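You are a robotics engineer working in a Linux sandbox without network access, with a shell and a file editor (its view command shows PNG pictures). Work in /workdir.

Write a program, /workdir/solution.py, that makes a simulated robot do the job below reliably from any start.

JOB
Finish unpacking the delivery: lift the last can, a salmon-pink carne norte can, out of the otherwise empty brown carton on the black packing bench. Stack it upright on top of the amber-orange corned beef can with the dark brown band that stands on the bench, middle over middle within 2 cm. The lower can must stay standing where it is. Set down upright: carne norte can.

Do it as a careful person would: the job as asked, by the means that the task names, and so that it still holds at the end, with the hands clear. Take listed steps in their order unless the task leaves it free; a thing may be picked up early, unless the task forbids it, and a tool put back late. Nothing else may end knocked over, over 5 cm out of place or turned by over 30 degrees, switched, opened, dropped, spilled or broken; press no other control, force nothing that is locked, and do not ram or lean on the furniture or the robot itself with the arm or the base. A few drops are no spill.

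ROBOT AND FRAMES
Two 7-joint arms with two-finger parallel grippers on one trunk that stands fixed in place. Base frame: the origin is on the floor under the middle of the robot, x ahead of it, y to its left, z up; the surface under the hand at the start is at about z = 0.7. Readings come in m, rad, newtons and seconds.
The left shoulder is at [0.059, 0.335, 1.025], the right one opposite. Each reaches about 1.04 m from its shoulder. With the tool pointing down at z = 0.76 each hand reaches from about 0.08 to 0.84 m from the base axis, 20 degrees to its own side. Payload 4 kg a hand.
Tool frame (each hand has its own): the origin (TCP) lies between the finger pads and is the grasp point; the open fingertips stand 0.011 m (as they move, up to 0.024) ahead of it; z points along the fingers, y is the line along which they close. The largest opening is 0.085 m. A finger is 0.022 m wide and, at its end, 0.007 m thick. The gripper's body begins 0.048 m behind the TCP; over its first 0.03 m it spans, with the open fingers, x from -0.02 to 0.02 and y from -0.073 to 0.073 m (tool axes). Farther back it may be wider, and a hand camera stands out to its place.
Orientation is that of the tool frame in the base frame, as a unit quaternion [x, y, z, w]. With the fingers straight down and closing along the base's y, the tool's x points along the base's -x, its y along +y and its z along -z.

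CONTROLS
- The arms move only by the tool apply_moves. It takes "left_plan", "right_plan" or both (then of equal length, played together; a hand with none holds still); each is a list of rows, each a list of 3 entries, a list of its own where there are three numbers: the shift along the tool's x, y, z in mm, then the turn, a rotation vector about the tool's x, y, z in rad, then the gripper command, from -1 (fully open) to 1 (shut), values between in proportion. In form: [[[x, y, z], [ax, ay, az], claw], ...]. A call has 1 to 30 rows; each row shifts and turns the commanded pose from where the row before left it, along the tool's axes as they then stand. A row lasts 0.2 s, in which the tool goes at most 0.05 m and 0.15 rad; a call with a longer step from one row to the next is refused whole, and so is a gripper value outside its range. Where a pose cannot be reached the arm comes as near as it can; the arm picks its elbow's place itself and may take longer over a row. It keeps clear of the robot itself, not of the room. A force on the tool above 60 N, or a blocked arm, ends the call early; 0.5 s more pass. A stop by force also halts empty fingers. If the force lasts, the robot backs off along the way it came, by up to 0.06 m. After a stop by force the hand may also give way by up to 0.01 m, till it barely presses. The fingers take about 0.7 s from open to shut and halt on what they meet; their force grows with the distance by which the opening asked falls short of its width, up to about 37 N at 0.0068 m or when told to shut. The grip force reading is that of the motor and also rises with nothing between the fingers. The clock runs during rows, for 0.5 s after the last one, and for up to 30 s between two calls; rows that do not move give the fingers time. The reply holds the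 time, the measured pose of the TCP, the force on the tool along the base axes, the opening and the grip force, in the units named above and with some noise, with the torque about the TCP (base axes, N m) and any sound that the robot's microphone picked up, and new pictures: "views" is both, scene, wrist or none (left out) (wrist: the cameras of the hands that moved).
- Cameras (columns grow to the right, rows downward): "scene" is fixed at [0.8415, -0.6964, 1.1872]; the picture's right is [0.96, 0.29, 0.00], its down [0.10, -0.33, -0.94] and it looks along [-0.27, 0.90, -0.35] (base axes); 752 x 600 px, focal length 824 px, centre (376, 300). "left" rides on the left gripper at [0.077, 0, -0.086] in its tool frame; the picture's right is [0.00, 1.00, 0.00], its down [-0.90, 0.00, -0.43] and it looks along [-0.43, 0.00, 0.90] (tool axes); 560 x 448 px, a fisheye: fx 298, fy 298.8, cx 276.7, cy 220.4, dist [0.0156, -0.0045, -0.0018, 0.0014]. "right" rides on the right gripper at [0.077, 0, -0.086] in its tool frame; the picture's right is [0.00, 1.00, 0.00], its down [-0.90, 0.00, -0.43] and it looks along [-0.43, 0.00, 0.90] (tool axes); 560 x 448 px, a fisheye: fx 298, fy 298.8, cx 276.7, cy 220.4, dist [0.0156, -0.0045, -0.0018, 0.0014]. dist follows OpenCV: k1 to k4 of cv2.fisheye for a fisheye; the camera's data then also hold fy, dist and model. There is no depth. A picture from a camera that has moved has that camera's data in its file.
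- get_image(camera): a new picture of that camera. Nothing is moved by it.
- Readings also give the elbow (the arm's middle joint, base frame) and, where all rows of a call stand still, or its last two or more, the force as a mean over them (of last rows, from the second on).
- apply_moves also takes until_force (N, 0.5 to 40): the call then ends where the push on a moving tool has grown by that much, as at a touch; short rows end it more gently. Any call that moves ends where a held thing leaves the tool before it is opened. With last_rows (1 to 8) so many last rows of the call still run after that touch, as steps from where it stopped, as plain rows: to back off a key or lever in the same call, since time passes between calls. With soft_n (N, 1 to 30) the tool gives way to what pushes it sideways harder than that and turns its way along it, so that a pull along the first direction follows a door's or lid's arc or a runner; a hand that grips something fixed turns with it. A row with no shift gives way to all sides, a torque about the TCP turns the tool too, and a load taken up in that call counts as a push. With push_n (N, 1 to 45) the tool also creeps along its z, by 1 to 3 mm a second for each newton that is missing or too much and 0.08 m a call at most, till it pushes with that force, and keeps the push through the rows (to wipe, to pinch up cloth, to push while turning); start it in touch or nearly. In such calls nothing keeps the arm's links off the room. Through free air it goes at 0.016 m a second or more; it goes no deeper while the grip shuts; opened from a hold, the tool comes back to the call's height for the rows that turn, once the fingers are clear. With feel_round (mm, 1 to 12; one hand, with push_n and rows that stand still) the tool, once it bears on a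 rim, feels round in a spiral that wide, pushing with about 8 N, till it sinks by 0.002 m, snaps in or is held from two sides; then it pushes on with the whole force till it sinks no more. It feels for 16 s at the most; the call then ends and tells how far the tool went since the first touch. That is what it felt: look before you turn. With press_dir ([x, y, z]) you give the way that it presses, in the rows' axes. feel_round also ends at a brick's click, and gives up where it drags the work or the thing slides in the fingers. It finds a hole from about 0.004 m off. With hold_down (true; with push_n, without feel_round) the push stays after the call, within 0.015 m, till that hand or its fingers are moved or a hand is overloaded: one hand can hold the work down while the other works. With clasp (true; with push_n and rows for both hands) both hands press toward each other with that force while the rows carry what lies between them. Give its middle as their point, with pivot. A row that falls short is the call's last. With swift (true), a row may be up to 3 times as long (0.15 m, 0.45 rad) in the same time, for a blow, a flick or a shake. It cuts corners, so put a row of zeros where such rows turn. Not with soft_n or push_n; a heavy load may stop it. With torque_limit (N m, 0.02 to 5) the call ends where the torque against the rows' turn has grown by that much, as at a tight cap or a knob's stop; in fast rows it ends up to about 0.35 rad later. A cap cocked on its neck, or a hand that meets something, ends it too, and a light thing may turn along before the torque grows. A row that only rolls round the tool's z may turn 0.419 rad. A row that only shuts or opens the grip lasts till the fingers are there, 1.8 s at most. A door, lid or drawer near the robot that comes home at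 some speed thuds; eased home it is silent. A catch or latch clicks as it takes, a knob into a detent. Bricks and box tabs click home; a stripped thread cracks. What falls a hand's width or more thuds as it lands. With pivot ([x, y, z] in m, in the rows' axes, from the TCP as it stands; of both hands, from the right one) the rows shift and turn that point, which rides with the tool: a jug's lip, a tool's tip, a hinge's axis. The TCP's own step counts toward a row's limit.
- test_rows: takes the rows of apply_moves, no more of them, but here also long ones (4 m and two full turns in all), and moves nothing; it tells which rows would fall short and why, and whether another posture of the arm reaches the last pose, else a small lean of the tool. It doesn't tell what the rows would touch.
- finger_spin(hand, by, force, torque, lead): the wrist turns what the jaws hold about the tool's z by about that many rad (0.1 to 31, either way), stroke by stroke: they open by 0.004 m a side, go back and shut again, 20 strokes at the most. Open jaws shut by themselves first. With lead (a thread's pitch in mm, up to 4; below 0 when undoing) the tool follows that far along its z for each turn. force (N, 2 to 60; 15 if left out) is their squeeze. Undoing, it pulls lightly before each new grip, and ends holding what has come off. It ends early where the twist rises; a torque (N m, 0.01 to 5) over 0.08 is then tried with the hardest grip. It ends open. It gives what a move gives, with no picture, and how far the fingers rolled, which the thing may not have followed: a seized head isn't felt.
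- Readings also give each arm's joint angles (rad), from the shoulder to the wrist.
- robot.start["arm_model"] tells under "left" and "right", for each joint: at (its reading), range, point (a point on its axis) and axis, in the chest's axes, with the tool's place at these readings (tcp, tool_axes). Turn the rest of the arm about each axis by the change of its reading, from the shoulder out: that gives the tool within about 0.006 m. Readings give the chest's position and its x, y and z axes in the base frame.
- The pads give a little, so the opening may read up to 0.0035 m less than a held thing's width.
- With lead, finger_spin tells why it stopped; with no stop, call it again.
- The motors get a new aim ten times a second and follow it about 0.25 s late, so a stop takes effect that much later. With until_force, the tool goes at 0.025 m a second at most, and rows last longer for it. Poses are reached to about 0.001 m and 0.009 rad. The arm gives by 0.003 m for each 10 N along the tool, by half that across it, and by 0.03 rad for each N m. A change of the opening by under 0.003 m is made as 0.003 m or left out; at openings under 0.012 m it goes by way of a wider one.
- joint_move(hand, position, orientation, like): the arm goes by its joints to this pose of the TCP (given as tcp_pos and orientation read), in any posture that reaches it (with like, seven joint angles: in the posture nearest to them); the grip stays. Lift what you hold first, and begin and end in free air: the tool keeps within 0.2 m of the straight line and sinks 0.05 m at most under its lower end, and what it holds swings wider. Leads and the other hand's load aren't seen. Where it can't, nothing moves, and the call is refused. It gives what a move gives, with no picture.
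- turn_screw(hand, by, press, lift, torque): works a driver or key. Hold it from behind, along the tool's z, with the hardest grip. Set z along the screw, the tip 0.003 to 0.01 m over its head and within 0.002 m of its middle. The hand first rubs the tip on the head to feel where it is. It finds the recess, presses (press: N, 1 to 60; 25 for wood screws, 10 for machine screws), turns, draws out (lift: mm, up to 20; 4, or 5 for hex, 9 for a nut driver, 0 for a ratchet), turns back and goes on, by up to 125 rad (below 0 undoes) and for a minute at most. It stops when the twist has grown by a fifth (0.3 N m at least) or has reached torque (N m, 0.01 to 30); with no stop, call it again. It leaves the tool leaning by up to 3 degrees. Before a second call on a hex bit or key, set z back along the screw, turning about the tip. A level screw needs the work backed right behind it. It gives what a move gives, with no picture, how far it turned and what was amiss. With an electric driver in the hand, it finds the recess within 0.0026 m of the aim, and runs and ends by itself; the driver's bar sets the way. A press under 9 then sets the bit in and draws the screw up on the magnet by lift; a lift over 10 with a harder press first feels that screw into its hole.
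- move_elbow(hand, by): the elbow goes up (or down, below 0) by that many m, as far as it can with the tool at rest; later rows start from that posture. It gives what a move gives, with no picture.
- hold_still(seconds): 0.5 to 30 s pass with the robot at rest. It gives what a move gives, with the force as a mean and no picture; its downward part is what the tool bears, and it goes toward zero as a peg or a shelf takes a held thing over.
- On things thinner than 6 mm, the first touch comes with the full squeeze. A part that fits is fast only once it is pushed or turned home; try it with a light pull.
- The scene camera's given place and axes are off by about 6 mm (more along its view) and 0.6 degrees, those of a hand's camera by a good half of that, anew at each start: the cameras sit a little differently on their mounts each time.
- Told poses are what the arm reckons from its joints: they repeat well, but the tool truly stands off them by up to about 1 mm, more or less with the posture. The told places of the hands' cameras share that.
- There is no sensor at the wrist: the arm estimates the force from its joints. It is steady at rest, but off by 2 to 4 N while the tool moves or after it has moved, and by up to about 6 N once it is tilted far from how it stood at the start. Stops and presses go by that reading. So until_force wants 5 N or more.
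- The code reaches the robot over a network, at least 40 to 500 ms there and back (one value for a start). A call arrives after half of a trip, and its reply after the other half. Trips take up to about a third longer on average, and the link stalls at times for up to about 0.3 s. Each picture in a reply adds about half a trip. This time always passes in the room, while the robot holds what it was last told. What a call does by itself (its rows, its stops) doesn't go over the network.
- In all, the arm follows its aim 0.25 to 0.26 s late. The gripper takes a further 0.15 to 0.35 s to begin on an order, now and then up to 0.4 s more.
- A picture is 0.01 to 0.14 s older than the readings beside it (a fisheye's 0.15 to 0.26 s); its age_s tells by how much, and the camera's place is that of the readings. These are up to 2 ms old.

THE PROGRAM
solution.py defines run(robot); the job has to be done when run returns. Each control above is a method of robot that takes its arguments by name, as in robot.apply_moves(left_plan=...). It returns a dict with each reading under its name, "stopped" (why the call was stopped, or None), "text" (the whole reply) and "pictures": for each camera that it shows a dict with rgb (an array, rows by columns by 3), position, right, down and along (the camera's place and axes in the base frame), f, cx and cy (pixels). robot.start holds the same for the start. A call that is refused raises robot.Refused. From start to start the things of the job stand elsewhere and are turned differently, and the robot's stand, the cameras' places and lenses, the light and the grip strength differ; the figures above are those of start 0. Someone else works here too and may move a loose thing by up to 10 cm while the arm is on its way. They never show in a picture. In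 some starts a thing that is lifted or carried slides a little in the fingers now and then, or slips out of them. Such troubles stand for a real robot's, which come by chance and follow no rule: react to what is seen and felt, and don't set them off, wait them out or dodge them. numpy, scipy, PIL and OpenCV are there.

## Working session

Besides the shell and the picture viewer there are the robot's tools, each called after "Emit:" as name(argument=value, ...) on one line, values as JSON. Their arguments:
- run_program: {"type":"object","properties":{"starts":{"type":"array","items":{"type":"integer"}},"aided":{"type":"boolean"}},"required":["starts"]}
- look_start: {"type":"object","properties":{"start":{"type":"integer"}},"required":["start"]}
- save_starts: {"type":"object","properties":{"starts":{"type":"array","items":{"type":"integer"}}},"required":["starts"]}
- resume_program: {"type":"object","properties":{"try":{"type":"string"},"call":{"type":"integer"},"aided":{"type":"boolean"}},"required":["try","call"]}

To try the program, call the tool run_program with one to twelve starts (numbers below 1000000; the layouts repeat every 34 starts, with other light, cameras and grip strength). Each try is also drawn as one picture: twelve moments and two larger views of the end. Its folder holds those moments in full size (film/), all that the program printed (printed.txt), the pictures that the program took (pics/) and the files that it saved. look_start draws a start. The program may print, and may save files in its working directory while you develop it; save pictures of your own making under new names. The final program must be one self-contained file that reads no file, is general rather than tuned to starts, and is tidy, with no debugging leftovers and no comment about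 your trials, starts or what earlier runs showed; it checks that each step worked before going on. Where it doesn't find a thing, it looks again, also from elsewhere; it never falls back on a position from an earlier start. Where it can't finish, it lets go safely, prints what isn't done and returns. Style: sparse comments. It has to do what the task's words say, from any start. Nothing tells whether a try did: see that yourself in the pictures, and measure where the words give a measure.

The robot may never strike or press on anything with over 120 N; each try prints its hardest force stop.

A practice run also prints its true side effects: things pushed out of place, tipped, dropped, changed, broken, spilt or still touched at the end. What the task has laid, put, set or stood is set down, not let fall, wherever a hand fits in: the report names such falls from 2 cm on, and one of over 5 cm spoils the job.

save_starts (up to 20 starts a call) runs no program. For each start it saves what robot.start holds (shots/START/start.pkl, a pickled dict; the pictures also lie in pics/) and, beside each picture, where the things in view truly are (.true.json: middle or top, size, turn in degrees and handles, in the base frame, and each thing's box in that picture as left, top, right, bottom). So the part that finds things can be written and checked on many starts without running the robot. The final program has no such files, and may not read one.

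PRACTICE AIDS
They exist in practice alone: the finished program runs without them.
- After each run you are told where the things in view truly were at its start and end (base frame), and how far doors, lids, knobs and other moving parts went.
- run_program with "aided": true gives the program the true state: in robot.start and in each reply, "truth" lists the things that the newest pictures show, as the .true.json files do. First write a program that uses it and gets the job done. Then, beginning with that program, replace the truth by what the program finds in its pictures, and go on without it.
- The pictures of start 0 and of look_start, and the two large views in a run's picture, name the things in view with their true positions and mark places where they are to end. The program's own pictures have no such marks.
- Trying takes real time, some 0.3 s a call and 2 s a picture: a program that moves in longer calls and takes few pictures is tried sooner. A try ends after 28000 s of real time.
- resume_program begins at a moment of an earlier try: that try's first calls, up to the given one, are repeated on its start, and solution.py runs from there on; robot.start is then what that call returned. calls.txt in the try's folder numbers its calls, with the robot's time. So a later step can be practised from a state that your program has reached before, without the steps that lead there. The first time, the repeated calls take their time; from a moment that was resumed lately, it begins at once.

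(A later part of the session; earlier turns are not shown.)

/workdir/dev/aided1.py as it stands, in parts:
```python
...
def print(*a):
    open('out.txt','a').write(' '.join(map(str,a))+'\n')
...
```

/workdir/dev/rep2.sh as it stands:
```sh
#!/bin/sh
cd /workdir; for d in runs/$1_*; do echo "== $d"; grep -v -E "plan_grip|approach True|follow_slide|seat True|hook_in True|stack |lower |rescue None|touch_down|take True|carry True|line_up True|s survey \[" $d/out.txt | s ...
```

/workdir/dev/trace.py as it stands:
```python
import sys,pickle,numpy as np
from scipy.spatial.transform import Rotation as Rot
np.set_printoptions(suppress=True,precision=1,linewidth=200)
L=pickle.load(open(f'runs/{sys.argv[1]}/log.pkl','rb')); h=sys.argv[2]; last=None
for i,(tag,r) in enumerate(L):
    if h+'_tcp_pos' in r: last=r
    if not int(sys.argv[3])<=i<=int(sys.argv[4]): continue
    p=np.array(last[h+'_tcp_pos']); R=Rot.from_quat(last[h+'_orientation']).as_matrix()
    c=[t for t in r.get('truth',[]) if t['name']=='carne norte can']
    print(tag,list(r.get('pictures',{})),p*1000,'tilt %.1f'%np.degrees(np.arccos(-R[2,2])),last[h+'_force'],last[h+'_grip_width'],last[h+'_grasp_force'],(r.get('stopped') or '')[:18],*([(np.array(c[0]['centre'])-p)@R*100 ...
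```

Emit:
run_program(starts=[2,7,26,29,10], aided=true)

```text
start 2: the program ran to its end; ended at 110 s after 52 calls; force stops 0; side effects: none; picture: runs/021_start2/film.png
truly, at the start (base frame, m): carne norte can middle [0.883, -0.042, 0.748], turned -90.0 degrees; corned beef can middle [0.585, 0.124, 0.744], turned 100.0 degrees; tomato sardine can middle [0.56, -0.18, 0.744], turned -90.0 degrees; corn chip bag middle [0.698, 0.345, 0.887], turned 101.0 degrees; corn chip bag middle [0.696, 0.355, 0.846], turned 90.0 degrees; can carton front flap middle [0.744, -0.05, 0.833], turned to 252.0 degrees (shut 0.0, open 130.0); cheese puff bag middle [0.681, 0.438, 0.877], turned -97.0 degrees; snack carton right flap middle [0.762, 0.206, 0.843], turned to 184.0 degrees (shut 0.0, open 130.0); cracker bag middle [0.713, 0.37, 0.813], turned -76.0 degrees; snack carton front flap middle [0.616, 0.443, 0.792], turned to 250.0 degrees (shut 0.0, open 130.0); can carton left flap middle [0.838, 0.148, 0.904], turned to 118.0 degrees (shut 0.0, open 130.0); choco bite bag middle [0.714, 0.303, 0.751], turned -82.0 degrees; can carton right flap middle [0.867, -0.233, 0.838], turned to 232.0 degrees (shut 0.0, open 130.0); choco bite bag middle [0.843, 0.305, 0.876], turned -107.0 degrees; cheese puff bag middle [0.815, 0.346, 0.846], turned 85.0 degrees; wafer bag middle [0.684, 0.544, 0.896], turned -101.0 degrees
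truly, at the end (base frame, m): carne norte can middle [0.584, 0.124, 0.828], turned -100.0 degrees; corned beef can middle [0.584, 0.124, 0.744], turned 101.0 degrees; corn chip bag middle [0.698, 0.345, 0.887], turned 101.0 degrees; snack carton right flap middle [0.762, 0.206, 0.843], turned to 184.0 degrees (shut 0.0, open 130.0); can carton left flap middle [0.838, 0.148, 0.904], turned to 118.0 degrees (shut 0.0, open 130.0); corn chip bag middle [0.696, 0.355, 0.846], turned 90.0 degrees; cheese puff bag middle [0.681, 0.438, 0.877], turned -97.0 degrees; can carton front flap middle [0.744, -0.05, 0.833], turned to 252.0 degrees (shut 0.0, open 130.0); snack carton front flap middle [0.616, 0.443, 0.792], turned to 250.0 degrees (shut 0.0, open 130.0); cracker bag middle [0.713, 0.37, 0.813], turned -76.0 degrees; wafer bag middle [0.684, 0.544, 0.896], turned -101.0 degrees; mackerel can middle [0.515, 0.49, 0.744], turned -71.0 degrees; choco bite bag middle [0.843, 0.305, 0.876], turned -107.0 degrees; choco bite bag middle [0.714, 0.303, 0.751], turned -82.0 degrees; cheese puff bag middle [0.815, 0.346, 0.846], turned 85.0 degrees; milk candy bag middle [0.699, 0.552, 0.863], turned -14.0 degrees
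truly, parts that move: can carton front flap turns from 0 (shut) to 130 (open) degrees: 252 at the start, 252 to 252 on the way, 252 at the end; snack carton right flap turns from 0 (shut) to 130 (open) degrees: 184 at the start, 184 to 184 on the way, 184 at the end; snack carton front flap turns from 0 (shut) to 130 (open) degrees: 250 at the start, 250 to 250 on the way, 250 at the end; can carton left flap turns from 0 (shut) to 130 (open) degrees: 118 at the start, 118 to 118 on the way, 118 at the end; can carton right flap turns from 0 (shut) to 130 (open) degrees: 232 at the start, 232 to 232 on the way, 232 at the end; can carton back flap turns from 0 (shut) to 130 (open) degrees: 106 at the start, 106 to 106 on the way, 106 at the end
Done: the carne norte can stands on the corned beef can.

start 7: the program ran to its end; ended at 104 s after 52 calls; force stops 0; side effects: none; picture: runs/021_start7/film.png
truly, at the start (base frame, m): carne norte can middle [0.883, -0.042, 0.748], turned -90.0 degrees; corned beef can middle [0.678, -0.131, 0.744], turned 109.0 degrees; corn chip bag middle [0.698, 0.345, 0.887], turned 101.0 degrees; tomato sardine can middle [0.56, -0.18, 0.744], turned -90.0 degrees; corn chip bag middle [0.696, 0.355, 0.846], turned 90.0 degrees; snack carton right flap middle [0.762, 0.206, 0.843], turned to 184.0 degrees (shut 0.0, open 130.0); cheese puff bag middle [0.681, 0.438, 0.877], turned -97.0 degrees; cracker bag middle [0.713, 0.37, 0.813], turned -76.0 degrees; can carton left flap middle [0.838, 0.148, 0.904], turned to 118.0 degrees (shut 0.0, open 130.0); snack carton front flap middle [0.616, 0.443, 0.792], turned to 250.0 degrees (shut 0.0, open 130.0); can carton front flap middle [0.744, -0.05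, 0.833], turned to 252.0 degrees (shut 0.0, open 130.0); choco bite bag middle [0.714, 0.303, 0.751], turned -82.0 degrees; choco bite bag middle [0.843, 0.305, 0.876], turned -107.0 degrees; cheese puff bag middle [0.815, 0.346, 0.846], turned 85.0 degrees; choco bite bag middle [0.703, 0.484, 0.839], turned 169.0 degrees; choco bite bag middle [0.824, 0.417, 0.912], turned 128.0 degrees
truly, at the end (base frame, m): carne norte can middle [0.676, -0.131, 0.828], turned -110.0 degrees; corned beef can middle [0.677, -0.131, 0.744], turned 109.0 degrees; can carton front flap middle [0.744, -0.05, 0.833], turned to 252.0 degrees (shut 0.0, open 130.0); can carton left flap middle [0.838, 0.148, 0.904], turned to 118.0 degrees (shut 0.0, open 130.0); snack carton right flap middle [0.762, 0.206, 0.843], turned to 184.0 degrees (shut 0.0, open 130.0); can carton right flap middle [0.867, -0.233, 0.838], turned to 232.0 degrees (shut 0.0, open 130.0); tomato sardine can middle [0.56, -0.18, 0.744], turned -90.0 degrees; can carton back flap middle [0.944, -0.021, 0.916], turned to 106.0 degrees (shut 0.0, open 130.0); can carton middle [0.84, -0.055, 0.786], turned -90.0 degrees; corn chip bag middle [0.698, 0.345, 0.887], turned 101.0 degrees; afritada can middle [1.021, -0.141, 1.03], turned -142.0 degrees; chili sardine can middle [1.019, -0.085, 1.034], turned 48.0 degrees; meat loaf can middle [1.02, -0.196, 1.03], turned -15.0 degrees; spanish sardine can middle [1.021, -0.141, 0.946], turned -40.0 degrees; corn oil sardine can middle [1.019, -0.085, 0.946], turned -82.0 degrees; smoked sardine can middle [1.02, -0.196, 0.946], turned -152.0 degrees
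truly, parts that move: snack carton right flap turns from 0 (shut) to 130 (open) degrees: 184 at the start, 184 to 184 on the way, 184 at the end; can carton left flap turns from 0 (shut) to 130 (open) degrees: 118 at the start, 118 to 118 on the way, 118 at the end; snack carton front flap turns from 0 (shut) to 130 (open) degrees: 250 at the start, 250 to 250 on the way, 250 at the end; can carton front flap turns from 0 (shut) to 130 (open) degrees: 252 at the start, 252 to 252 on the way, 252 at the end; can carton right flap turns from 0 (shut) to 130 (open) degrees: 232 at the start, 232 to 232 on the way, 232 at the end; can carton back flap turns from 0 (shut) to 130 (open) degrees: 106 at the start, 106 to 106 on the way, 106 at the end
Done: the carne norte can stands on the corned beef can.

start 26: the program ran to its end; ended at 120 s after 57 calls; force stops 0; side effects: none; picture: runs/021_start26/film.png
truly, at the start (base frame, m): carne norte can middle [0.883, -0.092, 0.748], turned -90.0 degrees; corned beef can middle [0.637, 0.072, 0.744], turned -13.0 degrees; tomato sardine can middle [0.56, -0.23, 0.744], turned -90.0 degrees; can carton front flap middle [0.744, -0.1, 0.833], turned to 252.0 degrees (shut 0.0, open 130.0); corn chip bag middle [0.698, 0.295, 0.887], turned 101.0 degrees; corn chip bag middle [0.696, 0.305, 0.846], turned 90.0 degrees; cheese puff bag middle [0.681, 0.388, 0.877], turned -97.0 degrees; snack carton right flap middle [0.762, 0.156, 0.843], turned to 184.0 degrees (shut 0.0, open 130.0); snack carton front flap middle [0.616, 0.393, 0.792], turned to 250.0 degrees (shut 0.0, open 130.0); cracker bag middle [0.713, 0.32, 0.813], turned -76.0 degrees; can carton right flap middle [0.867, -0.283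, 0.838], turned to 232.0 degrees (shut 0.0, open 130.0); mackerel can middle [0.515, 0.44, 0.744], turned -71.0 degrees; choco bite bag middle [0.714, 0.253, 0.751], turned -82.0 degrees
truly, at the end (base frame, m): carne norte can middle [0.636, 0.071, 0.828], turned -80.0 degrees; corned beef can middle [0.637, 0.072, 0.744], turned -13.0 degrees; corn chip bag middle [0.698, 0.295, 0.887], turned 101.0 degrees; snack carton right flap middle [0.762, 0.156, 0.843], turned to 184.0 degrees (shut 0.0, open 130.0); can carton left flap middle [0.838, 0.098, 0.904], turned to 118.0 degrees (shut 0.0, open 130.0); corn chip bag middle [0.696, 0.305, 0.846], turned 90.0 degrees; cheese puff bag middle [0.681, 0.388, 0.877], turned -97.0 degrees; can carton front flap middle [0.744, -0.1, 0.833], turned to 252.0 degrees (shut 0.0, open 130.0); snack carton front flap middle [0.616, 0.393, 0.792], turned to 250.0 degrees (shut 0.0, open 130.0); cracker bag middle [0.713, 0.32, 0.813], turned -76.0 degrees; choco bite bag middle [0.843, 0.255, 0.876], turned -107.0 degrees; choco bite bag middle [0.703, 0.434, 0.839], turned 169.0 degrees; wafer bag middle [0.684, 0.494, 0.896], turned -101.0 degrees; choco bite bag middle [0.714, 0.253, 0.751], turned -82.0 degrees; cheese puff bag middle [0.815, 0.296, 0.846], turned 85.0 degrees; choco bite bag middle [0.824, 0.367, 0.912], turned 128.0 degrees
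truly, parts that move: can carton front flap turns from 0 (shut) to 130 (open) degrees: 252 at the start, 252 to 252 on the way, 252 at the end; snack carton right flap turns from 0 (shut) to 130 (open) degrees: 184 at the start, 184 to 184 on the way, 184 at the end; snack carton front flap turns from 0 (shut) to 130 (open) degrees: 250 at the start, 250 to 250 on the way, 250 at the end; can carton right flap turns from 0 (shut) to 130 (open) degrees: 232 at the start, 232 to 232 on the way, 232 at the end; can carton left flap turns from 0 (shut) to 130 (open) degrees: 118 at the start, 118 to 118 on the way, 118 at the end; can carton back flap turns from 0 (shut) to 130 (open) degrees: 106 at the start, 106 to 106 on the way, 106 at the end
Done: the carne norte can stands on the corned beef can.

start 29: the program ran to its end; ended at 156 s after 60 calls; force stops 0; side effects: can top tipped; can top on the floor; can top was dropped, not set down; picture: runs/021_start29/film.png
truly, at the start (base frame, m): carne norte can middle [0.883, -0.092, 0.748], turned -90.0 degrees; corned beef can middle [0.663, -0.001, 0.744], turned 76.0 degrees; corn chip bag middle [0.698, 0.295, 0.887], turned 101.0 degrees; tomato sardine can middle [0.56, -0.23, 0.744], turned -90.0 degrees; corn chip bag middle [0.696, 0.305, 0.846], turned 90.0 degrees; cheese puff bag middle [0.681, 0.388, 0.877], turned -97.0 degrees; snack carton front flap middle [0.616, 0.393, 0.792], turned to 250.0 degrees (shut 0.0, open 130.0); can carton front flap middle [0.744, -0.099, 0.833], turned to 252.0 degrees (shut 0.0, open 130.0); cracker bag middle [0.713, 0.321, 0.813], turned -76.0 degrees; snack carton right flap middle [0.762, 0.156, 0.843], turned to 184.0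 degrees (shut 0.0, open 130.0); mackerel can middle [0.515, 0.44, 0.744], turned -71.0 degrees; choco bite bag middle [0.714, 0.253, 0.751], turned -82.0 degrees; wafer bag middle [0.684, 0.494, 0.896], turned -101.0 degrees
truly, at the end (base frame, m): carne norte can middle [0.812, -0.409, 0.027], turned -124.0 degrees; corned beef can middle [0.663, -0.001, 0.744], turned 76.0 degrees; cheese puff bag middle [0.681, 0.388, 0.877], turned -97.0 degrees; wafer bag middle [0.684, 0.494, 0.896], turned -101.0 degrees; corn chip bag middle [0.698, 0.295, 0.887], turned 101.0 degrees; milk candy bag middle [0.699, 0.502, 0.863], turned -14.0 degrees; snack carton front flap middle [0.616, 0.393, 0.792], turned to 250.0 degrees (shut 0.0, open 130.0); corn chip bag middle [0.696, 0.305, 0.846], turned 90.0 degrees; mackerel can middle [0.515, 0.44, 0.744], turned -71.0 degrees; cracker bag middle [0.713, 0.321, 0.813], turned -76.0 degrees; choco bite bag middle [0.824, 0.368, 0.912], turned 128.0 degrees; prawn cracker bag middle [0.715, 0.485, 0.803], turned 104.0 degrees; tomato sardine can middle [0.56, -0.23, 0.744], turned -90.0 degrees; cheese puff bag middle [0.815, 0.296, 0.846], turned 85.0 degrees; choco bite bag middle [0.84, 0.384, 0.856], turned 88.0 degrees; corn chip bag middle [0.829, 0.457, 0.833], turned -78.0 degrees
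truly, parts that move: snack carton front flap turns from 0 (shut) to 130 (open) degrees: 250 at the start, 250 to 250 on the way, 250 at the end; can carton front flap turns from 0 (shut) to 130 (open) degrees: 252 at the start, 251.9 to 252 on the way, 251.9 at the end; snack carton right flap turns from 0 (shut) to 130 (open) degrees: 184 at the start, 184 to 184 on the way, 184 at the end; can carton left flap turns from 0 (shut) to 130 (open) degrees: 118 at the start, 118 to 118 on the way, 118 at the end; can carton right flap turns from 0 (shut) to 130 (open) degrees: 232 at the start, 232 to 232 on the way, 232 at the end; can carton back flap turns from 0 (shut) to 130 (open) degrees: 106 at the start, 106 to 106 on the way, 106 at the end
Not done: the carne norte can is not stacked, as no carne norte can is in sight.

start 10: the program ran to its end; ended at 709 s after 263 calls; force stops 0; side effects: none; picture: runs/021_start10/film.png
truly, at the start (base frame, m): carne norte can middle [0.883, -0.142, 0.748], turned -90.0 degrees; corned beef can middle [0.466, 0.077, 0.744], turned -43.0 degrees; corn chip bag middle [0.698, 0.245, 0.887], turned 101.0 degrees; corn chip bag middle [0.696, 0.255, 0.846], turned 90.0 degrees; cheese puff bag middle [0.681, 0.338, 0.877], turned -97.0 degrees; tomato sardine can middle [0.56, -0.28, 0.744], turned -90.0 degrees; snack carton front flap middle [0.616, 0.343, 0.792], turned to 250.0 degrees (shut 0.0, open 130.0); cracker bag middle [0.713, 0.271, 0.813], turned -76.0 degrees; choco bite bag middle [0.702, 0.385, 0.839], turned 169.0 degrees; wafer bag middle [0.684, 0.444, 0.896], turned -101.0 degrees; snack carton right flap middle [0.762, 0.106, 0.843], turned to 184.0 degrees (shut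 0.0, open 130.0); mackerel can middle [0.515, 0.39, 0.744], turned -71.0 degrees; choco bite bag middle [0.714, 0.203, 0.751], turned -82.0 degrees; can carton front flap middle [0.744, -0.149, 0.833], turned to 252.0 degrees (shut 0.0, open 130.0); milk candy bag middle [0.699, 0.452, 0.863], turned -14.0 degrees; choco bite bag middle [0.824, 0.318, 0.912], turned 128.0 degrees
truly, at the end (base frame, m): carne norte can middle [0.471, 0.091, 0.828], turned -20.0 degrees; corned beef can middle [0.472, 0.091, 0.744], turned -45.0 degrees; cheese puff bag middle [0.681, 0.338, 0.877], turned -97.0 degrees; corn chip bag middle [0.698, 0.245, 0.887], turned 101.0 degrees; snack carton front flap middle [0.616, 0.343, 0.792], turned to 250.0 degrees (shut 0.0, open 130.0); mackerel can middle [0.515, 0.39, 0.744], turned -71.0 degrees; corn chip bag middle [0.696, 0.255, 0.846], turned 90.0 degrees; wafer bag middle [0.684, 0.444, 0.896], turned -101.0 degrees; choco bite bag middle [0.702, 0.385, 0.839], turned 169.0 degrees; snack carton right flap middle [0.762, 0.106, 0.843], turned to 184.0 degrees (shut 0.0, open 130.0); cracker bag middle [0.713, 0.271, 0.813], turned -76.0 degrees; milk candy bag middle [0.699, 0.452, 0.863], turned -14.0 degrees; choco bite bag middle [0.714, 0.203, 0.751], turned -82.0 degrees; prawn cracker bag middle [0.715, 0.435, 0.803], turned 104.0 degrees; can carton left flap middle [0.838, 0.049, 0.904], turned to 118.0 degrees (shut 0.0, open 130.0); choco bite bag middle [0.824, 0.318, 0.912], turned 128.0 degrees
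truly, parts that move: snack carton front flap turns from 0 (shut) to 130 (open) degrees: 250 at the start, 250 to 250 on the way, 250 at the end; snack carton right flap turns from 0 (shut) to 130 (open) degrees: 184 at the start, 184 to 184 on the way, 184 at the end; can carton front flap turns from 0 (shut) to 130 (open) degrees: 252 at the start, 252 to 252 on the way, 252 at the end; can carton left flap turns from 0 (shut) to 130 (open) degrees: 118 at the start, 118 to 118 on the way, 118 at the end; can carton back flap turns from 0 (shut) to 130 (open) degrees: 106 at the start, 106 to 106 on the way, 106 at the end; can carton right flap turns from 0 (shut) to 130 (open) degrees: 232 at the start, 232 to 232 on the way, 232 at the end; snack carton back flap turns from 0 (shut) to 130 (open) degrees: 256 at the start, 256 to 256 on the way, 256 at the end
Done: the carne norte can stands on the corned beef can.
```

```bash
cd /workdir; for s in 29 10; do echo == $s; grep -v -E "touch_down" runs/021_start$s/out.txt | sed -e 's/\[\[0\..*|/|/' -e 's/  */ /g' | cut -c1-200; done
```

```text
== 29
 9 22s survey [-0.3 0.7 -0. ] [ 0.5 0.3 -0.2] 0.32 | [883 -92 748] t0 b [663 -1]
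 carne belief off by [11.3 3.7 0. ]
 9 22s plan_grip 'right' -10 35 -0.025 [9.9] | [883 -92 748] t0 b [663 -1]
 11 32s plan_grip 'right' 30 30 -0.025 [8.8] | [883 -92 748] t0 b [663 -1]
 15 44s approach True | [883 -92 748] t0 b [663 -1]
 17 48s take True [ 1.3 0.4 -1. ] [-0.6 -0.2 -2.8] 0.0528 | [883 -91 749] t0 b [663 -1]
 19 52s follow_slide [-29. 0. 53.6] | [868 -96 972] t1 b [663 -1]
 20 55s lift True [-29. 0. 53.6] | [736 -95 968] t1 b [663 -1]
 stop in carry call 21 row 6 (right hand): the held thing left the tool; the comma [([0.6127, -0.0611, 0.9714], [0.7, 0.8, 1.4])]
 21 57s carry False False False False | [ 736 -153 727] t90 b [663 -1]
 21 57s stack False | [ 736 -153 727] t90 b [663 -1]
 33 78s survey 'FALLEN' [2. 3. 0.3] [1. 0.1 0. ] [ 0.3 0.1 -0.1] 0.37 | [ 748 -271 726] t90 b [663 -1]
 beef belief off by [ -7.7 -30.7 0. ]
 33 78s plan_rescue 'right' [ 728.2 -271.1 729.3] 8 54 | [ 748 -271 726] t90 b [663 -1]
 37 103s lower True | [ 748 -271 726] t90 b [663 -1]
 39 109s plan_rest 'right' [490.9 -91.4 729.3] 90 54 | [ 718 -329 722] t91 b [663 -1]
 39 109s plan_flight 0.935 | [ 718 -329 722] t91 b [663 -1]
 stop in rescue call 40 row 7 (right hand): the held thing left the tool; the comma [([0.6977, -0.3317, 0.8159], [-1.2, -0.6, 2.3])]
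 40 112s rescue None | [ 768 -380 68] t35 b [663 -1]
== 10
 11 25s survey [-1.5 0.9 0.2] [-0.5 -0.5 0.3] 0.34 | [ 883 -142 748] t0 b [466 77]
 carne belief off by [ 11.9 -66.8 0. ]
 11 25s plan_grip 'right' 0 34 -0.025 [7.4] | [ 883 -142 748] t0 b [466 77]
 13 34s approach False | [ 883 -142 748] t0 b [466 77]
 20 46s survey [-1.6 0.7 0.1] [-0.5 -0.5 0.2] 0.34 | [ 883 -142 748] t0 b [466 77]
 beef belief off by [-63.1 -67.7 0. ]
 20 46s plan_grip 'right' -25 31 -0.025 [10.5] | [ 883 -142 748] t0 b [466 77]
 22 55s plan_grip 'right' -25 32 -0.025 [10.8] | [ 883 -142 748] t0 b [466 77]
 26 67s approach True | [ 883 -142 748] t0 b [466 77]
 28 70s take True [-1. 0.5 -0.9] [-0. 0. -0.3] 0.0528 | [ 883 -142 748] t0 b [466 77]
 30 74s follow_slide [-35.5 0. 57.5] | [ 854 -154 969] t0 b [466 77]
 31 76s lift True [-35.5 0. 57.5] | [ 724 -152 969] t0 b [466 77]
 stop in carry call 32 row 15 (right hand): the held thing left the tool; the comm [([0.3881, -0.0418, 0.9744], [2.4, -0.4, -1.2])]
 32 80s carry False False False False | [435 20 727] t90 b [473 92]
 32 80s stack False | [435 20 727] t90 b [473 92]
 40 95s survey 'FALLEN' [-1. 4. -0.7] [0.2 1. 0. ] [-1. -0.5 0. ] 0.37 | [435 20 727] t90 b [473 92]
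 40 95s plan_rescue 'left' [434. 24. 729.3] -103 22 | [435 20 727] t90 b [473 92]
 44 119s lower True | [435 20 727] t90 b [473 92]
 46 124s plan_rest 'left' [478.5 -88.9 729.3] -90 22 | [423 11 730] t90 b [473 92]
 46 124s plan_flight 0.81 | [423 11 730] t90 b [473 92]
 stop in rescue call 47 row 5 (left hand): the held thing left the tool; the comman [([0.425, 0.0129, 0.7849], [-0.1, -0.8, -1.1])]
 47 125s rescue None | [426 11 727] t90 b [473 92]
 59 150s survey 'FALLEN' [-1. 4. -0.7] [0.3 1. 0. ] [-1.2 -0.8 0.3] 0.39 | [426 11 727] t90 b [473 92]
 59 150s plan_rescue 'left' [428.2 25.5 732.9] 73 -26 | [426 11 727] t90 b [473 92]
 63 174s lower True | [426 11 727] t90 b [473 92]
 65 178s plan_rest 'left' [472.8 -53.1 755. ] 20 64 | [418 10 730] t90 b [473 92]
 65 178s plan_flight 0.81 | [418 10 730] t90 b [473 92]
 stop in rescue call 67 row 12 (left hand): the held thing left the tool; the comma [([0.4658, -0.0394, 0.8099], [1.4, 2.7, -0.7])]
 67 186s rescue None | [441 -49 744] t0 b [473 92]
 75 205s survey [-1. -0.3 -0. ] [-1.1 -0.8 0.3] 0.37 | [441 -48 744] t0 b [473 92]
 75 205s plan_grip 'right' 0 10 -0.025 [47.4] | [441 -48 744] t0 b [473 92]
 77 214s plan_grip 'right' 0 10 -0.025 [47.4] | [441 -48 744] t0 b [473 92]
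 81 226s approach True | [441 -48 744] t0 b [473 92]
 83 229s take True [-1.7 -0.7 -1.2] [-0.4 -0.1 -0.6] 0.0528 | [441 -48 744] t0 b [473 92]
 stop in lift call 84 row 9 (right hand): the held thing left the tool; the comma [([0.4405, -0.0485, 0.877], [-0.2, 1.1, 0.8])]
 84 231s lift False [-12.1 0. 62.1] | [ 412 -149 727] t90 b [473 92]
 96 253s survey 'FALLEN' [572.6 453.3 17.1] [-0. -0. -1.] [-1.1 -0.8 0.5] 0.4 | [ 412 -149 727] t90 b [473 92]
 96 253s plan_rescue 'left' [984.6 304.3 758.1] 15 54 | [ 412 -149 727] t90 b [473 92]
 stop in lower call 100 row 5 (left hand): the force on the tool changed by as much [([0.9879, 0.2996, 0.9176], [-1.9, 1.6, 0.8])]
100 277s lower False | [ 412 -149 727] t90 b [473 92]
100 277s rescue None | [ 412 -149 727] t90 b [473 92]
111 297s survey 'FALLEN' [ 3. -3. -0.7] [-0.3 -1. 0. ] [-1.1 -0.8 0.5] 0.39 | [ 412 -149 727] t90 b [473 92]
111 297s plan_rescue 'right' [ 412.2 -162.6 729.3] -95 -38 | [ 412 -149 727] t90 b [473 92]
115 322s lower True | [ 412 -149 727] t90 b [473 92]
116 325s plan_rest 'right' [ 478. -147.9 754.8] -90 52 | [ 414 -148 726] t90 b [473 92]
116 325s plan_flight 0.785 | [ 414 -148 726] t90 b [473 92]
 stop in rescue call 117 row 7 (right hand): the held thing left the tool; the comma [([0.412, -0.1637, 0.7846], [0.7, 0.2, -2.0])]
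117 327s rescue None | [ 398 -165 727] t90 b [473 92]
129 351s survey 'FALLEN' [ 2. -1. -0.7] [-0.1 -1. 0. ] [-1.1 -0.8 0.5] 0.39 | [ 393 -165 727] t90 b [473 92]
129 351s plan_rescue 'right' [ 392.7 -187.9 729.3] -96 -46 | [ 393 -165 727] t90 b [473 92]
133 377s lower True | [ 393 -165 727] t90 b [473 92]
134 380s plan_rest 'right' [ 478.5 -147.9 766. ] -100 44 | [ 396 -164 726] t90 b [473 92]
134 380s plan_flight 0.785 | [ 396 -164 726] t90 b [473 92]
137 388s lower False | [ 479 -152 744] t0 b [473 92]
139 392s rescue None | [ 479 -152 744] t0 b [473 92]
146 408s survey [ 0.4 0.8 -0.1] [-1.1 -0.8 0.5] 0.37 | [ 479 -152 744] t0 b [473 92]
146 408s plan_grip 'right' 0 10 -0.025 [47.3] | [ 479 -152 744] t0 b [473 92]
148 416s plan_grip 'right' 0 10 -0.025 [47.2] | [ 479 -152 744] t0 b [473 92]
152 428s approach True | [ 479 -152 744] t0 b [473 92]
154 431s take True [-1.1 -0.2 -1. ] [-0.5 0. -0.6] 0.0532 | [ 479 -152 744] t0 b [473 92]
 stop in lift call 155 row 7 (right hand): the held thing left the tool; the comma [([0.4781, -0.1523, 0.846], [-1.6, -0.5, -0.1])]
155 433s lift False [-11.1 -0. 62. ] | [ 491 -155 744] t0 b [473 92]
163 448s survey [-1.1 0.8 -0. ] [-1.2 -0.7 0.6] 0.37 | [ 491 -154 744] t0 b [473 92]
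163 448s plan_grip 'right' 0 10 -0.025 [47.4] | [ 491 -154 744] t0 b [473 92]
165 456s plan_grip 'right' 0 10 -0.025 [47.5] | [ 491 -154 744] t0 b [473 92]
169 468s approach True | [ 491 -154 744] t0 b [473 92]
171 471s take True [-1.1 0.7 -1. ] [-0.5 0. -0.6] 0.0528 | [ 491 -155 744] t0 b [473 92]
 stop in lift call 172 row 15 (right hand): the held thing left the tool; the comm [([0.4897, -0.1541, 0.9587], [-0.2, 0.3, -2.1])]
172 474s lift False [-11.5 0. 62.6] | [ 501 -278 735] t77 b [473 92]
184 494s survey 'FALLEN' [ 1. -3. -0.7] [ 0.1 -1. 0. ] [-1.3 -0.7 0.6] 0.39 | [ 500 -269 727] t90 b [473 92]
184 494s plan_rescue 'right' [ 498.7 -239.1 736.5] -65 -17 | [ 500 -269 727] t90 b [473 92]
187 517s lower True | [ 503 -269 726] t90 b [473 92]
189 522s plan_rest 'right' [ 468. -102.8 735.8] -70 -26 | [ 506 -272 727] t91 b [473 92]
189 522s plan_flight 0.835 | [ 506 -272 727] t91 b [473 92]
 stop in rescue call 190 row 6 (right hand): the held thing left the tool; the comma [([0.4943, -0.2374, 0.8325], [-0.2, -1.0, -1.5])]
190 524s rescue None | [ 515 -263 727] t90 b [473 92]
202 546s survey 'FALLEN' [-3. -4. -0.7] [ 0.2 -1. 0. ] [-1.3 -0.7 0.5] 0.39 | [ 515 -263 727] t90 b [473 92]
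202 546s plan_rescue 'right' [ 505.7 -234.6 729.3] -58 -22 | [ 515 -263 727] t90 b [473 92]
206 570s lower True | [ 515 -263 727] t90 b [473 92]
208 574s plan_rest 'right' [ 467.6 -101.8 729.3] -70 -22 | [ 502 -268 728] t92 b [473 92]
208 574s plan_flight 0.81 | [ 502 -268 728] t92 b [473 92]
 stop in rescue call 210 row 8 (right hand): the held thing left the tool; the comma [([0.4672, -0.1021, 0.8097], [-0.8, -0.6, -1.1])]
210 579s rescue None | [ 493 -117 727] t90 b [473 92]
218 597s survey 'FALLEN' [ 8. 2. -0.7] [ 0.3 -1. 0. ] [-1.3 -0.7 0.5] 0.37 | [ 506 -108 727] t90 b [473 92]
218 597s plan_rescue 'right' [ 516.8 -116.6 729.3] -75 -26 | [ 506 -108 727] t90 b [473 92]
222 620s lower True | [ 506 -108 727] t90 b [473 92]
223 622s plan_rest 'right' [ 516.9 -106.6 755. ] -60 64 | [ 515 -104 726] t90 b [473 92]
223 622s plan_flight 0.785 | [ 515 -104 726] t90 b [473 92]
226 631s lower False | [ 519 -109 744] t0 b [473 92]
228 636s rescue None | [ 519 -109 744] t0 b [473 92]
235 650s survey [-1.1 0.2 0. ] [-1.3 -0.7 0.5] 0.37 | [ 519 -109 744] t0 b [473 92]
235 650s plan_grip 'right' 0 10 -0.025 [47.5] | [ 519 -109 744] t0 b [473 92]
237 658s plan_grip 'right' 0 10 -0.025 [47.5] | [ 519 -109 744] t0 b [473 92]
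241 670s approach True | [ 519 -109 744] t0 b [473 92]
243 673s take True [-1.3 -0.1 -1. ] [-0.4 -0. -0.5] 0.0532 | [ 519 -109 744] t0 b [473 92]
245 678s follow_slide [-9.6 0. 61.3] | [ 519 -110 949] t0 b [473 92]
245 678s lift True [-9.6 0. 61.3] | [ 519 -110 949] t0 b [473 92]
249 683s follow_slide [-11.7 0. 63.1] | [379 48 948] t0 b [473 92]
249 683s carry True 24 [-1.8 -0.4 0.2] [-0.5 1. 0.2] | [379 48 948] t0 b [473 92]
252 690s follow_slide [-9.5 0. 63.5] | [472 91 862] t0 b [473 92]
253 690s line_up True [-11.7 0. 63.1] 11.4 | [472 91 862] t0 b [473 92]
259 702s hook_in True | [470 91 829] t0 b [472 91]
259 702s seat True | [470 91 829] t0 b [472 91]
262 706s stacked_lid [ 0.5 -0. 84. ] | [471 91 828] t0 b [472 91]
262 706s stack True | [471 91 828] t0 b [472 91]
```

View /workdir/runs/021_start29/film.png

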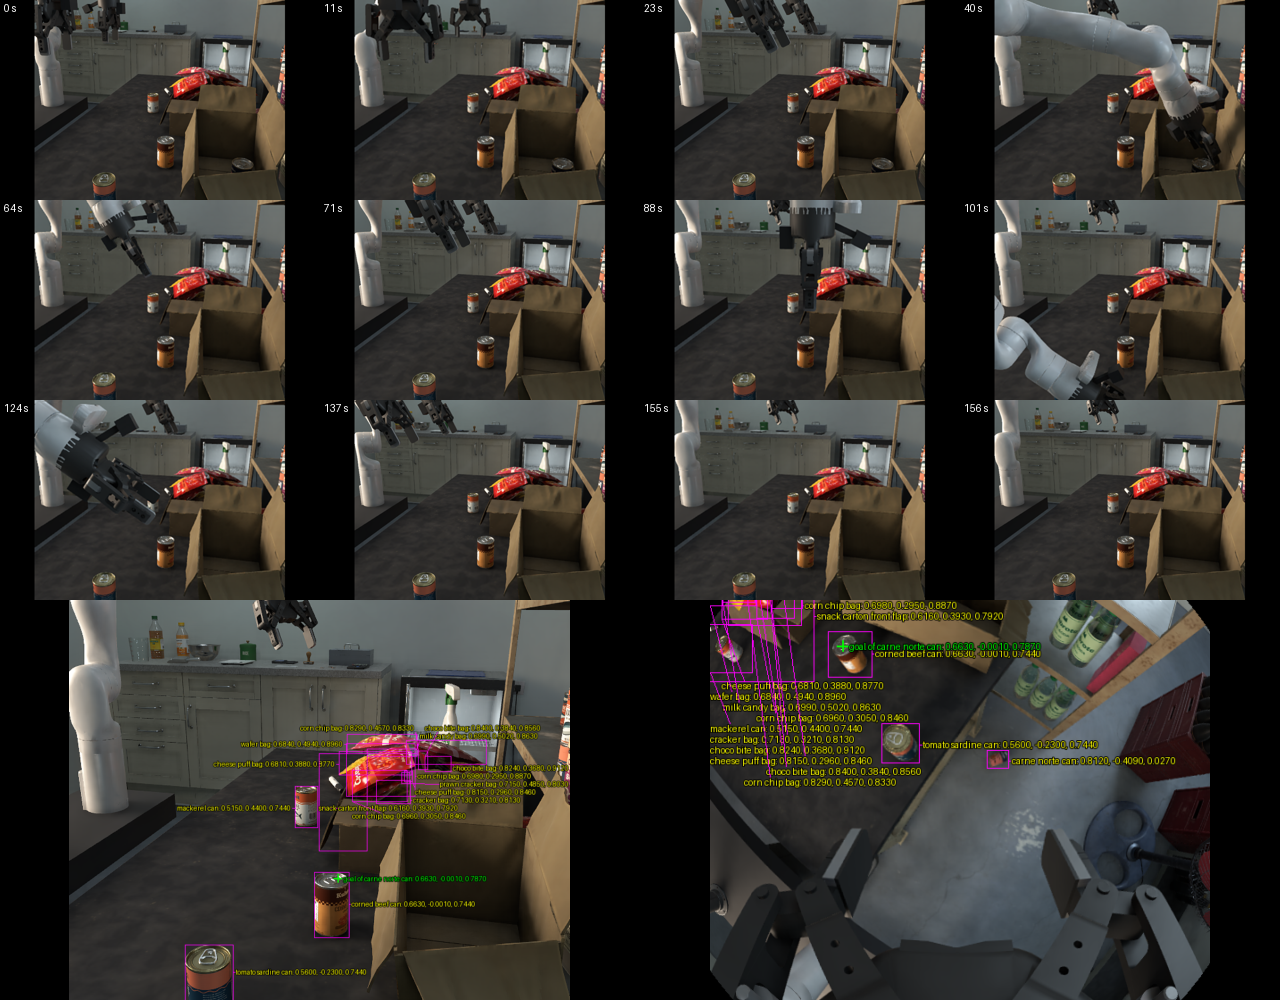

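```bash
cd /workdir && for d in runs/0*; do n=$(grep -c "held thing left" $d/out.txt 2>/dev/null); echo -n "$(basename $d | sed 's/_start/:/')=${n:--} "; done; echo; python dev/trace.py 021_start29 right 15 23; cat runs/021_start29/calls.txt | sed -n 15,24p | cut -c1-200
```

```text
003:14=- 004:0=- 004:1=- 005:10=1 005:16=0 005:2=0 005:25=0 005:27=1 005:28=0 005:35=0 005:5=0 005:6=0 005:7=0 006:2=- 007:0=0 007:1=1 007:10=0 007:25=0 008:0=0 009:0=0 010:10=0 010:11=0 010:12=0 010:13=0 010:3=0 010:4=0 010:8=0 010:9=0 011:1=2 011:15=0 011:17=0 011:18=1 011:19=0 011:20=0 011:21=0 011:22=0 012:15=- 012:20=- 013:15=0 013:18=1 013:20=6 014:15=0 014:23=0 014:24=0 014:26=0 015:1=0 015:20=0 015:23=0 015:24=0 015:26=0 015:29=0 015:30=0 015:31=0 015:32=0 015:33=0 016:104=- 016:111=- 017:12=0 017:2=0 017:26=0 017:3=4 017:31=0 017:5=1 017:7=0 017:9=0 018:12=0 018:2=0 018:7=0 018:9=0 019:1=0 019:12=0 019:18=0 019:26=0 019:3=0 019:31=0 019:39=0 019:5=0 020:13=0 020:2=0 020:20=0 020:26=0 020:29=0 020:7=0 021:10=9 021:2=0 021:26=0 021:29=2 021:7=0 
approach15 ['right'] [883.5 -90.9 767. ] tilt 30.2 [-0.2, -0.9, 2.3] 0.0751 0.0  [-10.4   0.8  15.9] 0
take16 ['right'] [883.5 -90.9 767. ] tilt 30.2 [-0.2, -0.9, 2.3] 0.0751 0.0  [-10.4   0.8  15.9] 0
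move17 [] [883.5 -90.5 767.2] tilt 30.1 [-0.5, 0.0, 3.5] 0.0528 34.0  [-9.7  0.2 15.4] 0
move18 [] [868.2 -94.8 990.5] tilt 29.7 [0.1, 0.6, -0.7] 0.0528 33.5  [-9.8  0.9 15.7] 1
lift19 ['right'] [868.2 -94.8 990.5] tilt 29.7 [0.1, 0.6, -0.7] 0.0528 33.5  [-9.8  0.9 15.7] 1
move20 [] [737.5 -93.9 990.3] tilt 29.9 [0.9, -0.5, 0.7] 0.0525 33.1  [-12.7   0.2  18.4] 1
move21 [] [612.7 -61.1 971.4] tilt 30.1 [0.7, 0.8, 1.4] 0.0172 2.1 stopped in row 6 ( [-45.7 125.1 256.2] 90
move22 [] [ 612.7  -60.8 1020. ] tilt 30.0 [1.9, -1.3, 1.3] 0.0 22.4  [-92.  241.4 286.7] 90
move23 [] [ 612.6  -60.9 1019.8] tilt 30.0 [2.0, -2.1, 2.6] 0.0 22.3  [-91.8 241.3 286.6] 90
15 44.7 s get_image
16 45.2 s get_image
17 48.0 s apply_moves
18 52.2 s apply_moves
19 52.5 s get_image
20 55.0 s apply_moves
21 56.9 s apply_moves
22 59.3 s apply_moves
23 64.3 s joint_move
24 67.0 s apply_moves
```

```bash
cd /workdir && python - <<'EOF'
import pickle,numpy as np
for run,h in (('021_start29','right'),('021_start10','right'),('021_start2','right'),('021_start7','right')):
    L=pickle.load(open(f'runs/{run}/log.pkl','rb'))
    print(run,[ (t,round(r[h+'_grip_width'],4),round(r[h+'_grasp_force'],1)) for t,r in L[14:34] if h+'_grasp_force' in r and r[h+'_grasp_force']>3])
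L=pickle.load(open('runs/021_start29/log.pkl','rb'))
for t,r in L:
    if r.get('stopped'): print(t,r['stopped'])
print([x for x in L[0][1]['truth'] if 'carne' in x['name']])
EOF
ls shots | head -50; cat shots/0/pics/*scene*.true.json | python -c "import json,sys; d=json.load(sys.stdin); print([t['name'] for t in (d if isinstance(d,list) else d['things'])])"
```

```text
021_start29 [('move17', 0.0528, 34.0), ('move18', 0.0528, 33.5), ('move20', 0.0525, 33.1), ('move22', 0.0, 22.4), ('move23', 0.0, 22.3)]
021_start10 [('move28', 0.0528, 22.3), ('move29', 0.0524, 22.5), ('move31', 0.0524, 23.3), ('move33', 0.0, 18.2)]
021_start2 [('move27', 0.0529, 40.8), ('move28', 0.0529, 40.5), ('move30', 0.0529, 39.8), ('move31', 0.0529, 40.2), ('move32', 0.0529, 40.1)]
021_start7 [('move27', 0.0527, 27.5), ('move28', 0.0527, 27.4), ('move30', 0.0527, 27.5), ('move31', 0.0527, 27.2), ('move32', 0.0527, 27.7)]
move21 stopped in row 6 (right hand): the held thing left the tool; the commanded pose is now the measured one
move40 stopped in row 7 (right hand): the held thing left the tool; the commanded pose is now the measured one
[{'name': 'carne norte can', 'centre': [0.883, -0.092, 0.748], 'size': [0.053, 0.053, 0.088], 'yaw': -90.0, 'tilt': 0, 'foot_top_z': [0.704, 0.792]}]
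0
1
10
11
12
13
14
15
16
17
18
19
2
20
21
22
23
24
25
26
27
28
29
3
30
31
32
33
4
5
6
7
8
9
['carne norte can', 'corned beef can', 'corn chip bag', 'tomato sardine can', 'corn chip bag', 'snack carton right flap', 'cheese puff bag', 'cracker bag', 'snack carton front flap', 'choco bite bag', 'can carton left flap', 'can carton front flap', 'choco bite bag', 'cheese puff bag', 'choco bite bag', 'mackerel can']
```

```bash
cd /workdir && for d in runs/0*; do grep -h "held thing left" $d/out.txt 2>/dev/null | head -2 | sed -e "s|^|$(basename $d) |" -e 's/: the held thing[^[]*//' -e 's/, \[[-0-9., ]*\])\]//' | cut -c1-130; done; grep -E "^ 96 " runs/021_start10/out.txt | head -1 | sed 's/  */ /g' | cut -c1-900
```

```text
005_start10 lift2 right err [  0.6   0.7 -77.8] 0.006 q4 0.503 F [1.4, -1.8, -0.9] w 0.0216 2.5 stopped in row 4 (right hand)[0.88
005_start27 lift1 left err [-1.2 -0.1 -1. ] 0.006 q4 0.312 F [-2.0, -0.1, 0.3] w 0.0 1.8 stopped in row 7 (left hand)[0.88, 0.008,
007_start1    stop in carry call 17 stopped in row 5 (left hand)[0.9342, 0.009, 0.8456] [0.5003, -0.3993, 1.1203] [-1.0, -1.1, -1.
011_start1    stop in carry call 17 stopped in row 12 (left hand)[0.6638, 0.065, 0.9853] [0.5001, -0.3993, 1.1204] [-0.7, -1.1, 1.
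011_start1    stop in carry call 32 stopped in row 9 (left hand)[0.616, 0.0791, 0.9667] [0.4987, -0.3996, 1.1204] [0.2, 0.9, 0.1] 
011_start18    stop in carry call 17 stopped in row 12 (left hand)[0.612, 0.0454, 0.9689] [0.4993, -0.3999, 1.1195] [-1.2, 1.6, 0.
013_start18    stop in stack call 20 stopped in row 10 (left hand)[0.8732, 0.0134, 0.897] [0.5006, -0.3997, 1.1192] [-2.5, -0.3, 0
013_start20    stop in rescue call 42 stopped in row 12 (left hand)[0.4997, 0.0571, 0.8837] [0.499, -0.3997, 1.1186] [-2.1, -1.0, 
013_start20    stop in lower call 64 stopped in row 17 (right hand)[0.4996, 0.4, 1.1201] [0.5177, 0.0414, 0.8449] [-1.7, -1.4, 0.3
017_start3    stop in stack call 19 row 10 (right hand)[([0.8772, -0.0429, 0.8921]
017_start3    stop in carry call 36 row 13 (right hand)[([0.8775, -0.0526, 0.9287]
017_start5    stop in line_up call 105 row 11 (right hand)[([0.5006, -0.0535, 0.9061]
021_start10    stop in carry call 32 row 15 (right hand)[([0.3881, -0.0418, 0.9744]
021_start10    stop in rescue call 47 row 5 (left hand)[([0.425, 0.0129, 0.7849]
021_start29    stop in carry call 21 row 6 (right hand)[([0.6127, -0.0611, 0.9714]
021_start29    stop in rescue call 40 row 7 (right hand)[([0.6977, -0.3317, 0.8159]
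 96 253s survey 'FALLEN' [572.6 453.3 17.1] [-0. -0. -1.] [-1.1 -0.8 0.5] 0.4 [[0.47 0.08] 'bbbbbb' [0.51 0.39] 'ooooooo' [0.56 -0.28] 'o--oooo--oo--' [0.88 -0.14] '-ccc-' [0.4 0.01] 'bbb' [0.89 -0.21] 'ccc' [0.88 -0.14] 'cc----' [0.47 0.08] 'bb' [0.4 0.01] 'bbb' [0.47 0.09] 'bb--bbbbb--b' [0.45 0.0] 'o' [0.44 -0.05] 'c-cc' [0.98 0.3] 'u'] | [ 412 -149 727] t90 b [473 92]
```

```bash
cd /workdir && python - <<'EOF'
import json,glob,numpy as np
for s in range(34):
    T={}
    for f in glob.glob(f'shots/{s}/pics/*.true.json'):
        d=json.load(open(f)); d=d if isinstance(d,list) else d['things']
        for t in d: T[t['name']]=t
    g=lambda n: np.array(T[n].get('centre',T[n].get('middle')))[:2] if n in T else None
    c,b=g('carne norte can'),g('corned beef can')
    print(s,c,b,None if c is None else (b-c).round(3),end=' | ' if s%2==0 else '\n')
EOF
```

```text
0 [ 0.883 -0.042] [0.691 0.021] [-0.192  0.063] | 1 [0.933 0.008] [0.618 0.152] [-0.315  0.144]
2 [ 0.883 -0.042] [0.585 0.124] [-0.298  0.166] | 3 [ 0.883 -0.042] [0.617 0.046] [-0.266  0.088]
4 [ 0.883 -0.042] [0.587 0.128] [-0.296  0.17 ] | 5 [0.883 0.008] [ 0.499 -0.057] [-0.384 -0.065]
6 [ 0.883 -0.092] [0.573 0.158] [-0.31  0.25] | 7 [ 0.883 -0.042] [ 0.678 -0.131] [-0.205 -0.089]
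8 [ 0.883 -0.042] [ 0.611 -0.098] [-0.272 -0.056] | 9 [0.883 0.008] [0.505 0.03 ] [-0.378  0.022]
10 [ 0.883 -0.142] [0.466 0.077] [-0.417  0.219] | 11 [ 0.883 -0.042] [ 0.472 -0.009] [-0.411  0.033]
12 [ 0.883 -0.042] [ 0.554 -0.036] [-0.329  0.006] | 13 [ 0.883 -0.042] [ 0.487 -0.048] [-0.396 -0.006]
14 [ 0.883 -0.042] [ 0.496 -0.07 ] [-0.387 -0.028] | 15 [0.883 0.008] [0.641 0.03 ] [-0.242  0.022]
16 [ 0.883 -0.042] [ 0.672 -0.164] [-0.211 -0.122] | 17 [0.883 0.008] [0.64 0.  ] [-0.243 -0.008]
18 [0.883 0.008] [0.478 0.076] [-0.405  0.068] | 19 [ 0.883 -0.042] [ 0.661 -0.167] [-0.222 -0.125]
20 [ 0.883 -0.042] [ 0.651 -0.184] [-0.232 -0.142] | 21 [ 0.883 -0.042] [0.477 0.   ] [-0.406  0.042]
22 [0.883 0.008] [ 0.676 -0.069] [-0.207 -0.077] | 23 [ 0.883 -0.142] [0.501 0.078] [-0.382  0.22 ]
24 [ 0.883 -0.042] [0.469 0.023] [-0.414  0.065] | 25 [ 0.883 -0.042] [ 0.458 -0.183] [-0.425 -0.141]
26 [ 0.883 -0.092] [0.637 0.072] [-0.246  0.164] | 27 [0.883 0.008] [0.599 0.232] [-0.284  0.224]
28 [ 0.883 -0.092] [0.525 0.147] [-0.358  0.239] | 29 [ 0.883 -0.092] [ 0.663 -0.001] [-0.22   0.091]
30 [ 0.883 -0.042] [ 0.602 -0.018] [-0.281  0.024] | 31 [ 0.883 -0.042] [0.636 0.114] [-0.247  0.156]
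32 [ 0.883 -0.042] [ 0.571 -0.041] [-0.312  0.001] | 33 [ 0.883 -0.042] [ 0.505 -0.102] [-0.378 -0.06 ]
```

```bash
cd /workdir && cat dev/ed.py && grep -n "class \|^def " dev/p*.py | cut -c1-80 && mkdir -p dev/v2 && cp dev/p*.py dev/debug.py dev/v2/
```

```text
s=name=None
def edit(f):
    global s,name
    if name: open(name,'w').write(s)
    name=f
    if f: s=open(f).read()
def rep(a,b):
    global s
    assert s.count(a)==1,(s.count(a),a)
    s=s.replace(a,b)
def span(a,b,new):
    global s
    i=s.index(a); j=s.index(b,i); s=s[:i]+new+s[j:]
dev/p1_base.py:28:def unit(v):
dev/p1_base.py:33:def turn(vector):
dev/p1_base.py:37:def level(angle):
dev/p1_base.py:41:def heading(v):
dev/p1_base.py:45:def apart(a, b):
dev/p1_base.py:49:def grid(*axes):
dev/p1_base.py:53:def tool_axes(yaw, tilt):
dev/p1_base.py:60:def yaw_of(axes):
dev/p1_base.py:64:def hand_parts(opening):
dev/p1_base.py:81:def between(poses, count):
dev/p1_base.py:88:def tool_pose(reading, hand):
dev/p2_view.py:3:class Camera:
dev/p2_view.py:11:class View:
dev/p2_view.py:76:def ring_peaks(view, centre, half, step, radii, floor):
dev/p2_view.py:99:def fit_rim(view, middle, radius):
dev/p2_view.py:124:def lid_near(view, guess, within=0.015):
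dev/p2_view.py:138:def on_level(view, point, z):
dev/p2_view.py:142:def level_lid(view, guess, within):
dev/p3_cans.py:1:def tints(log_rgb):
dev/p3_cans.py:10:def read_label(view, top):
dev/p3_cans.py:29:class Can:
dev/p3_cans.py:45:def adjust(cameras, cans):
dev/p3_cans.py:79:def standing_lids(view):
dev/p3_cans.py:90:def lying_fit(tinted, middles, axes):
dev/p3_cans.py:108:def lying_carne(views):
dev/p4_carton.py:3:def foot_near(view, guess):
dev/p4_carton.py:22:class Carton:
dev/p4_carton.py:91:class Cardboard:
dev/p4_carton.py:118:class Obstacles:
dev/p5_rig.py:5:class Rig:
dev/p6_job.py:5:class Unfinished(Exception):
dev/p6_job.py:12:class Job:
dev/p6_job.py:503:def run(robot):
```

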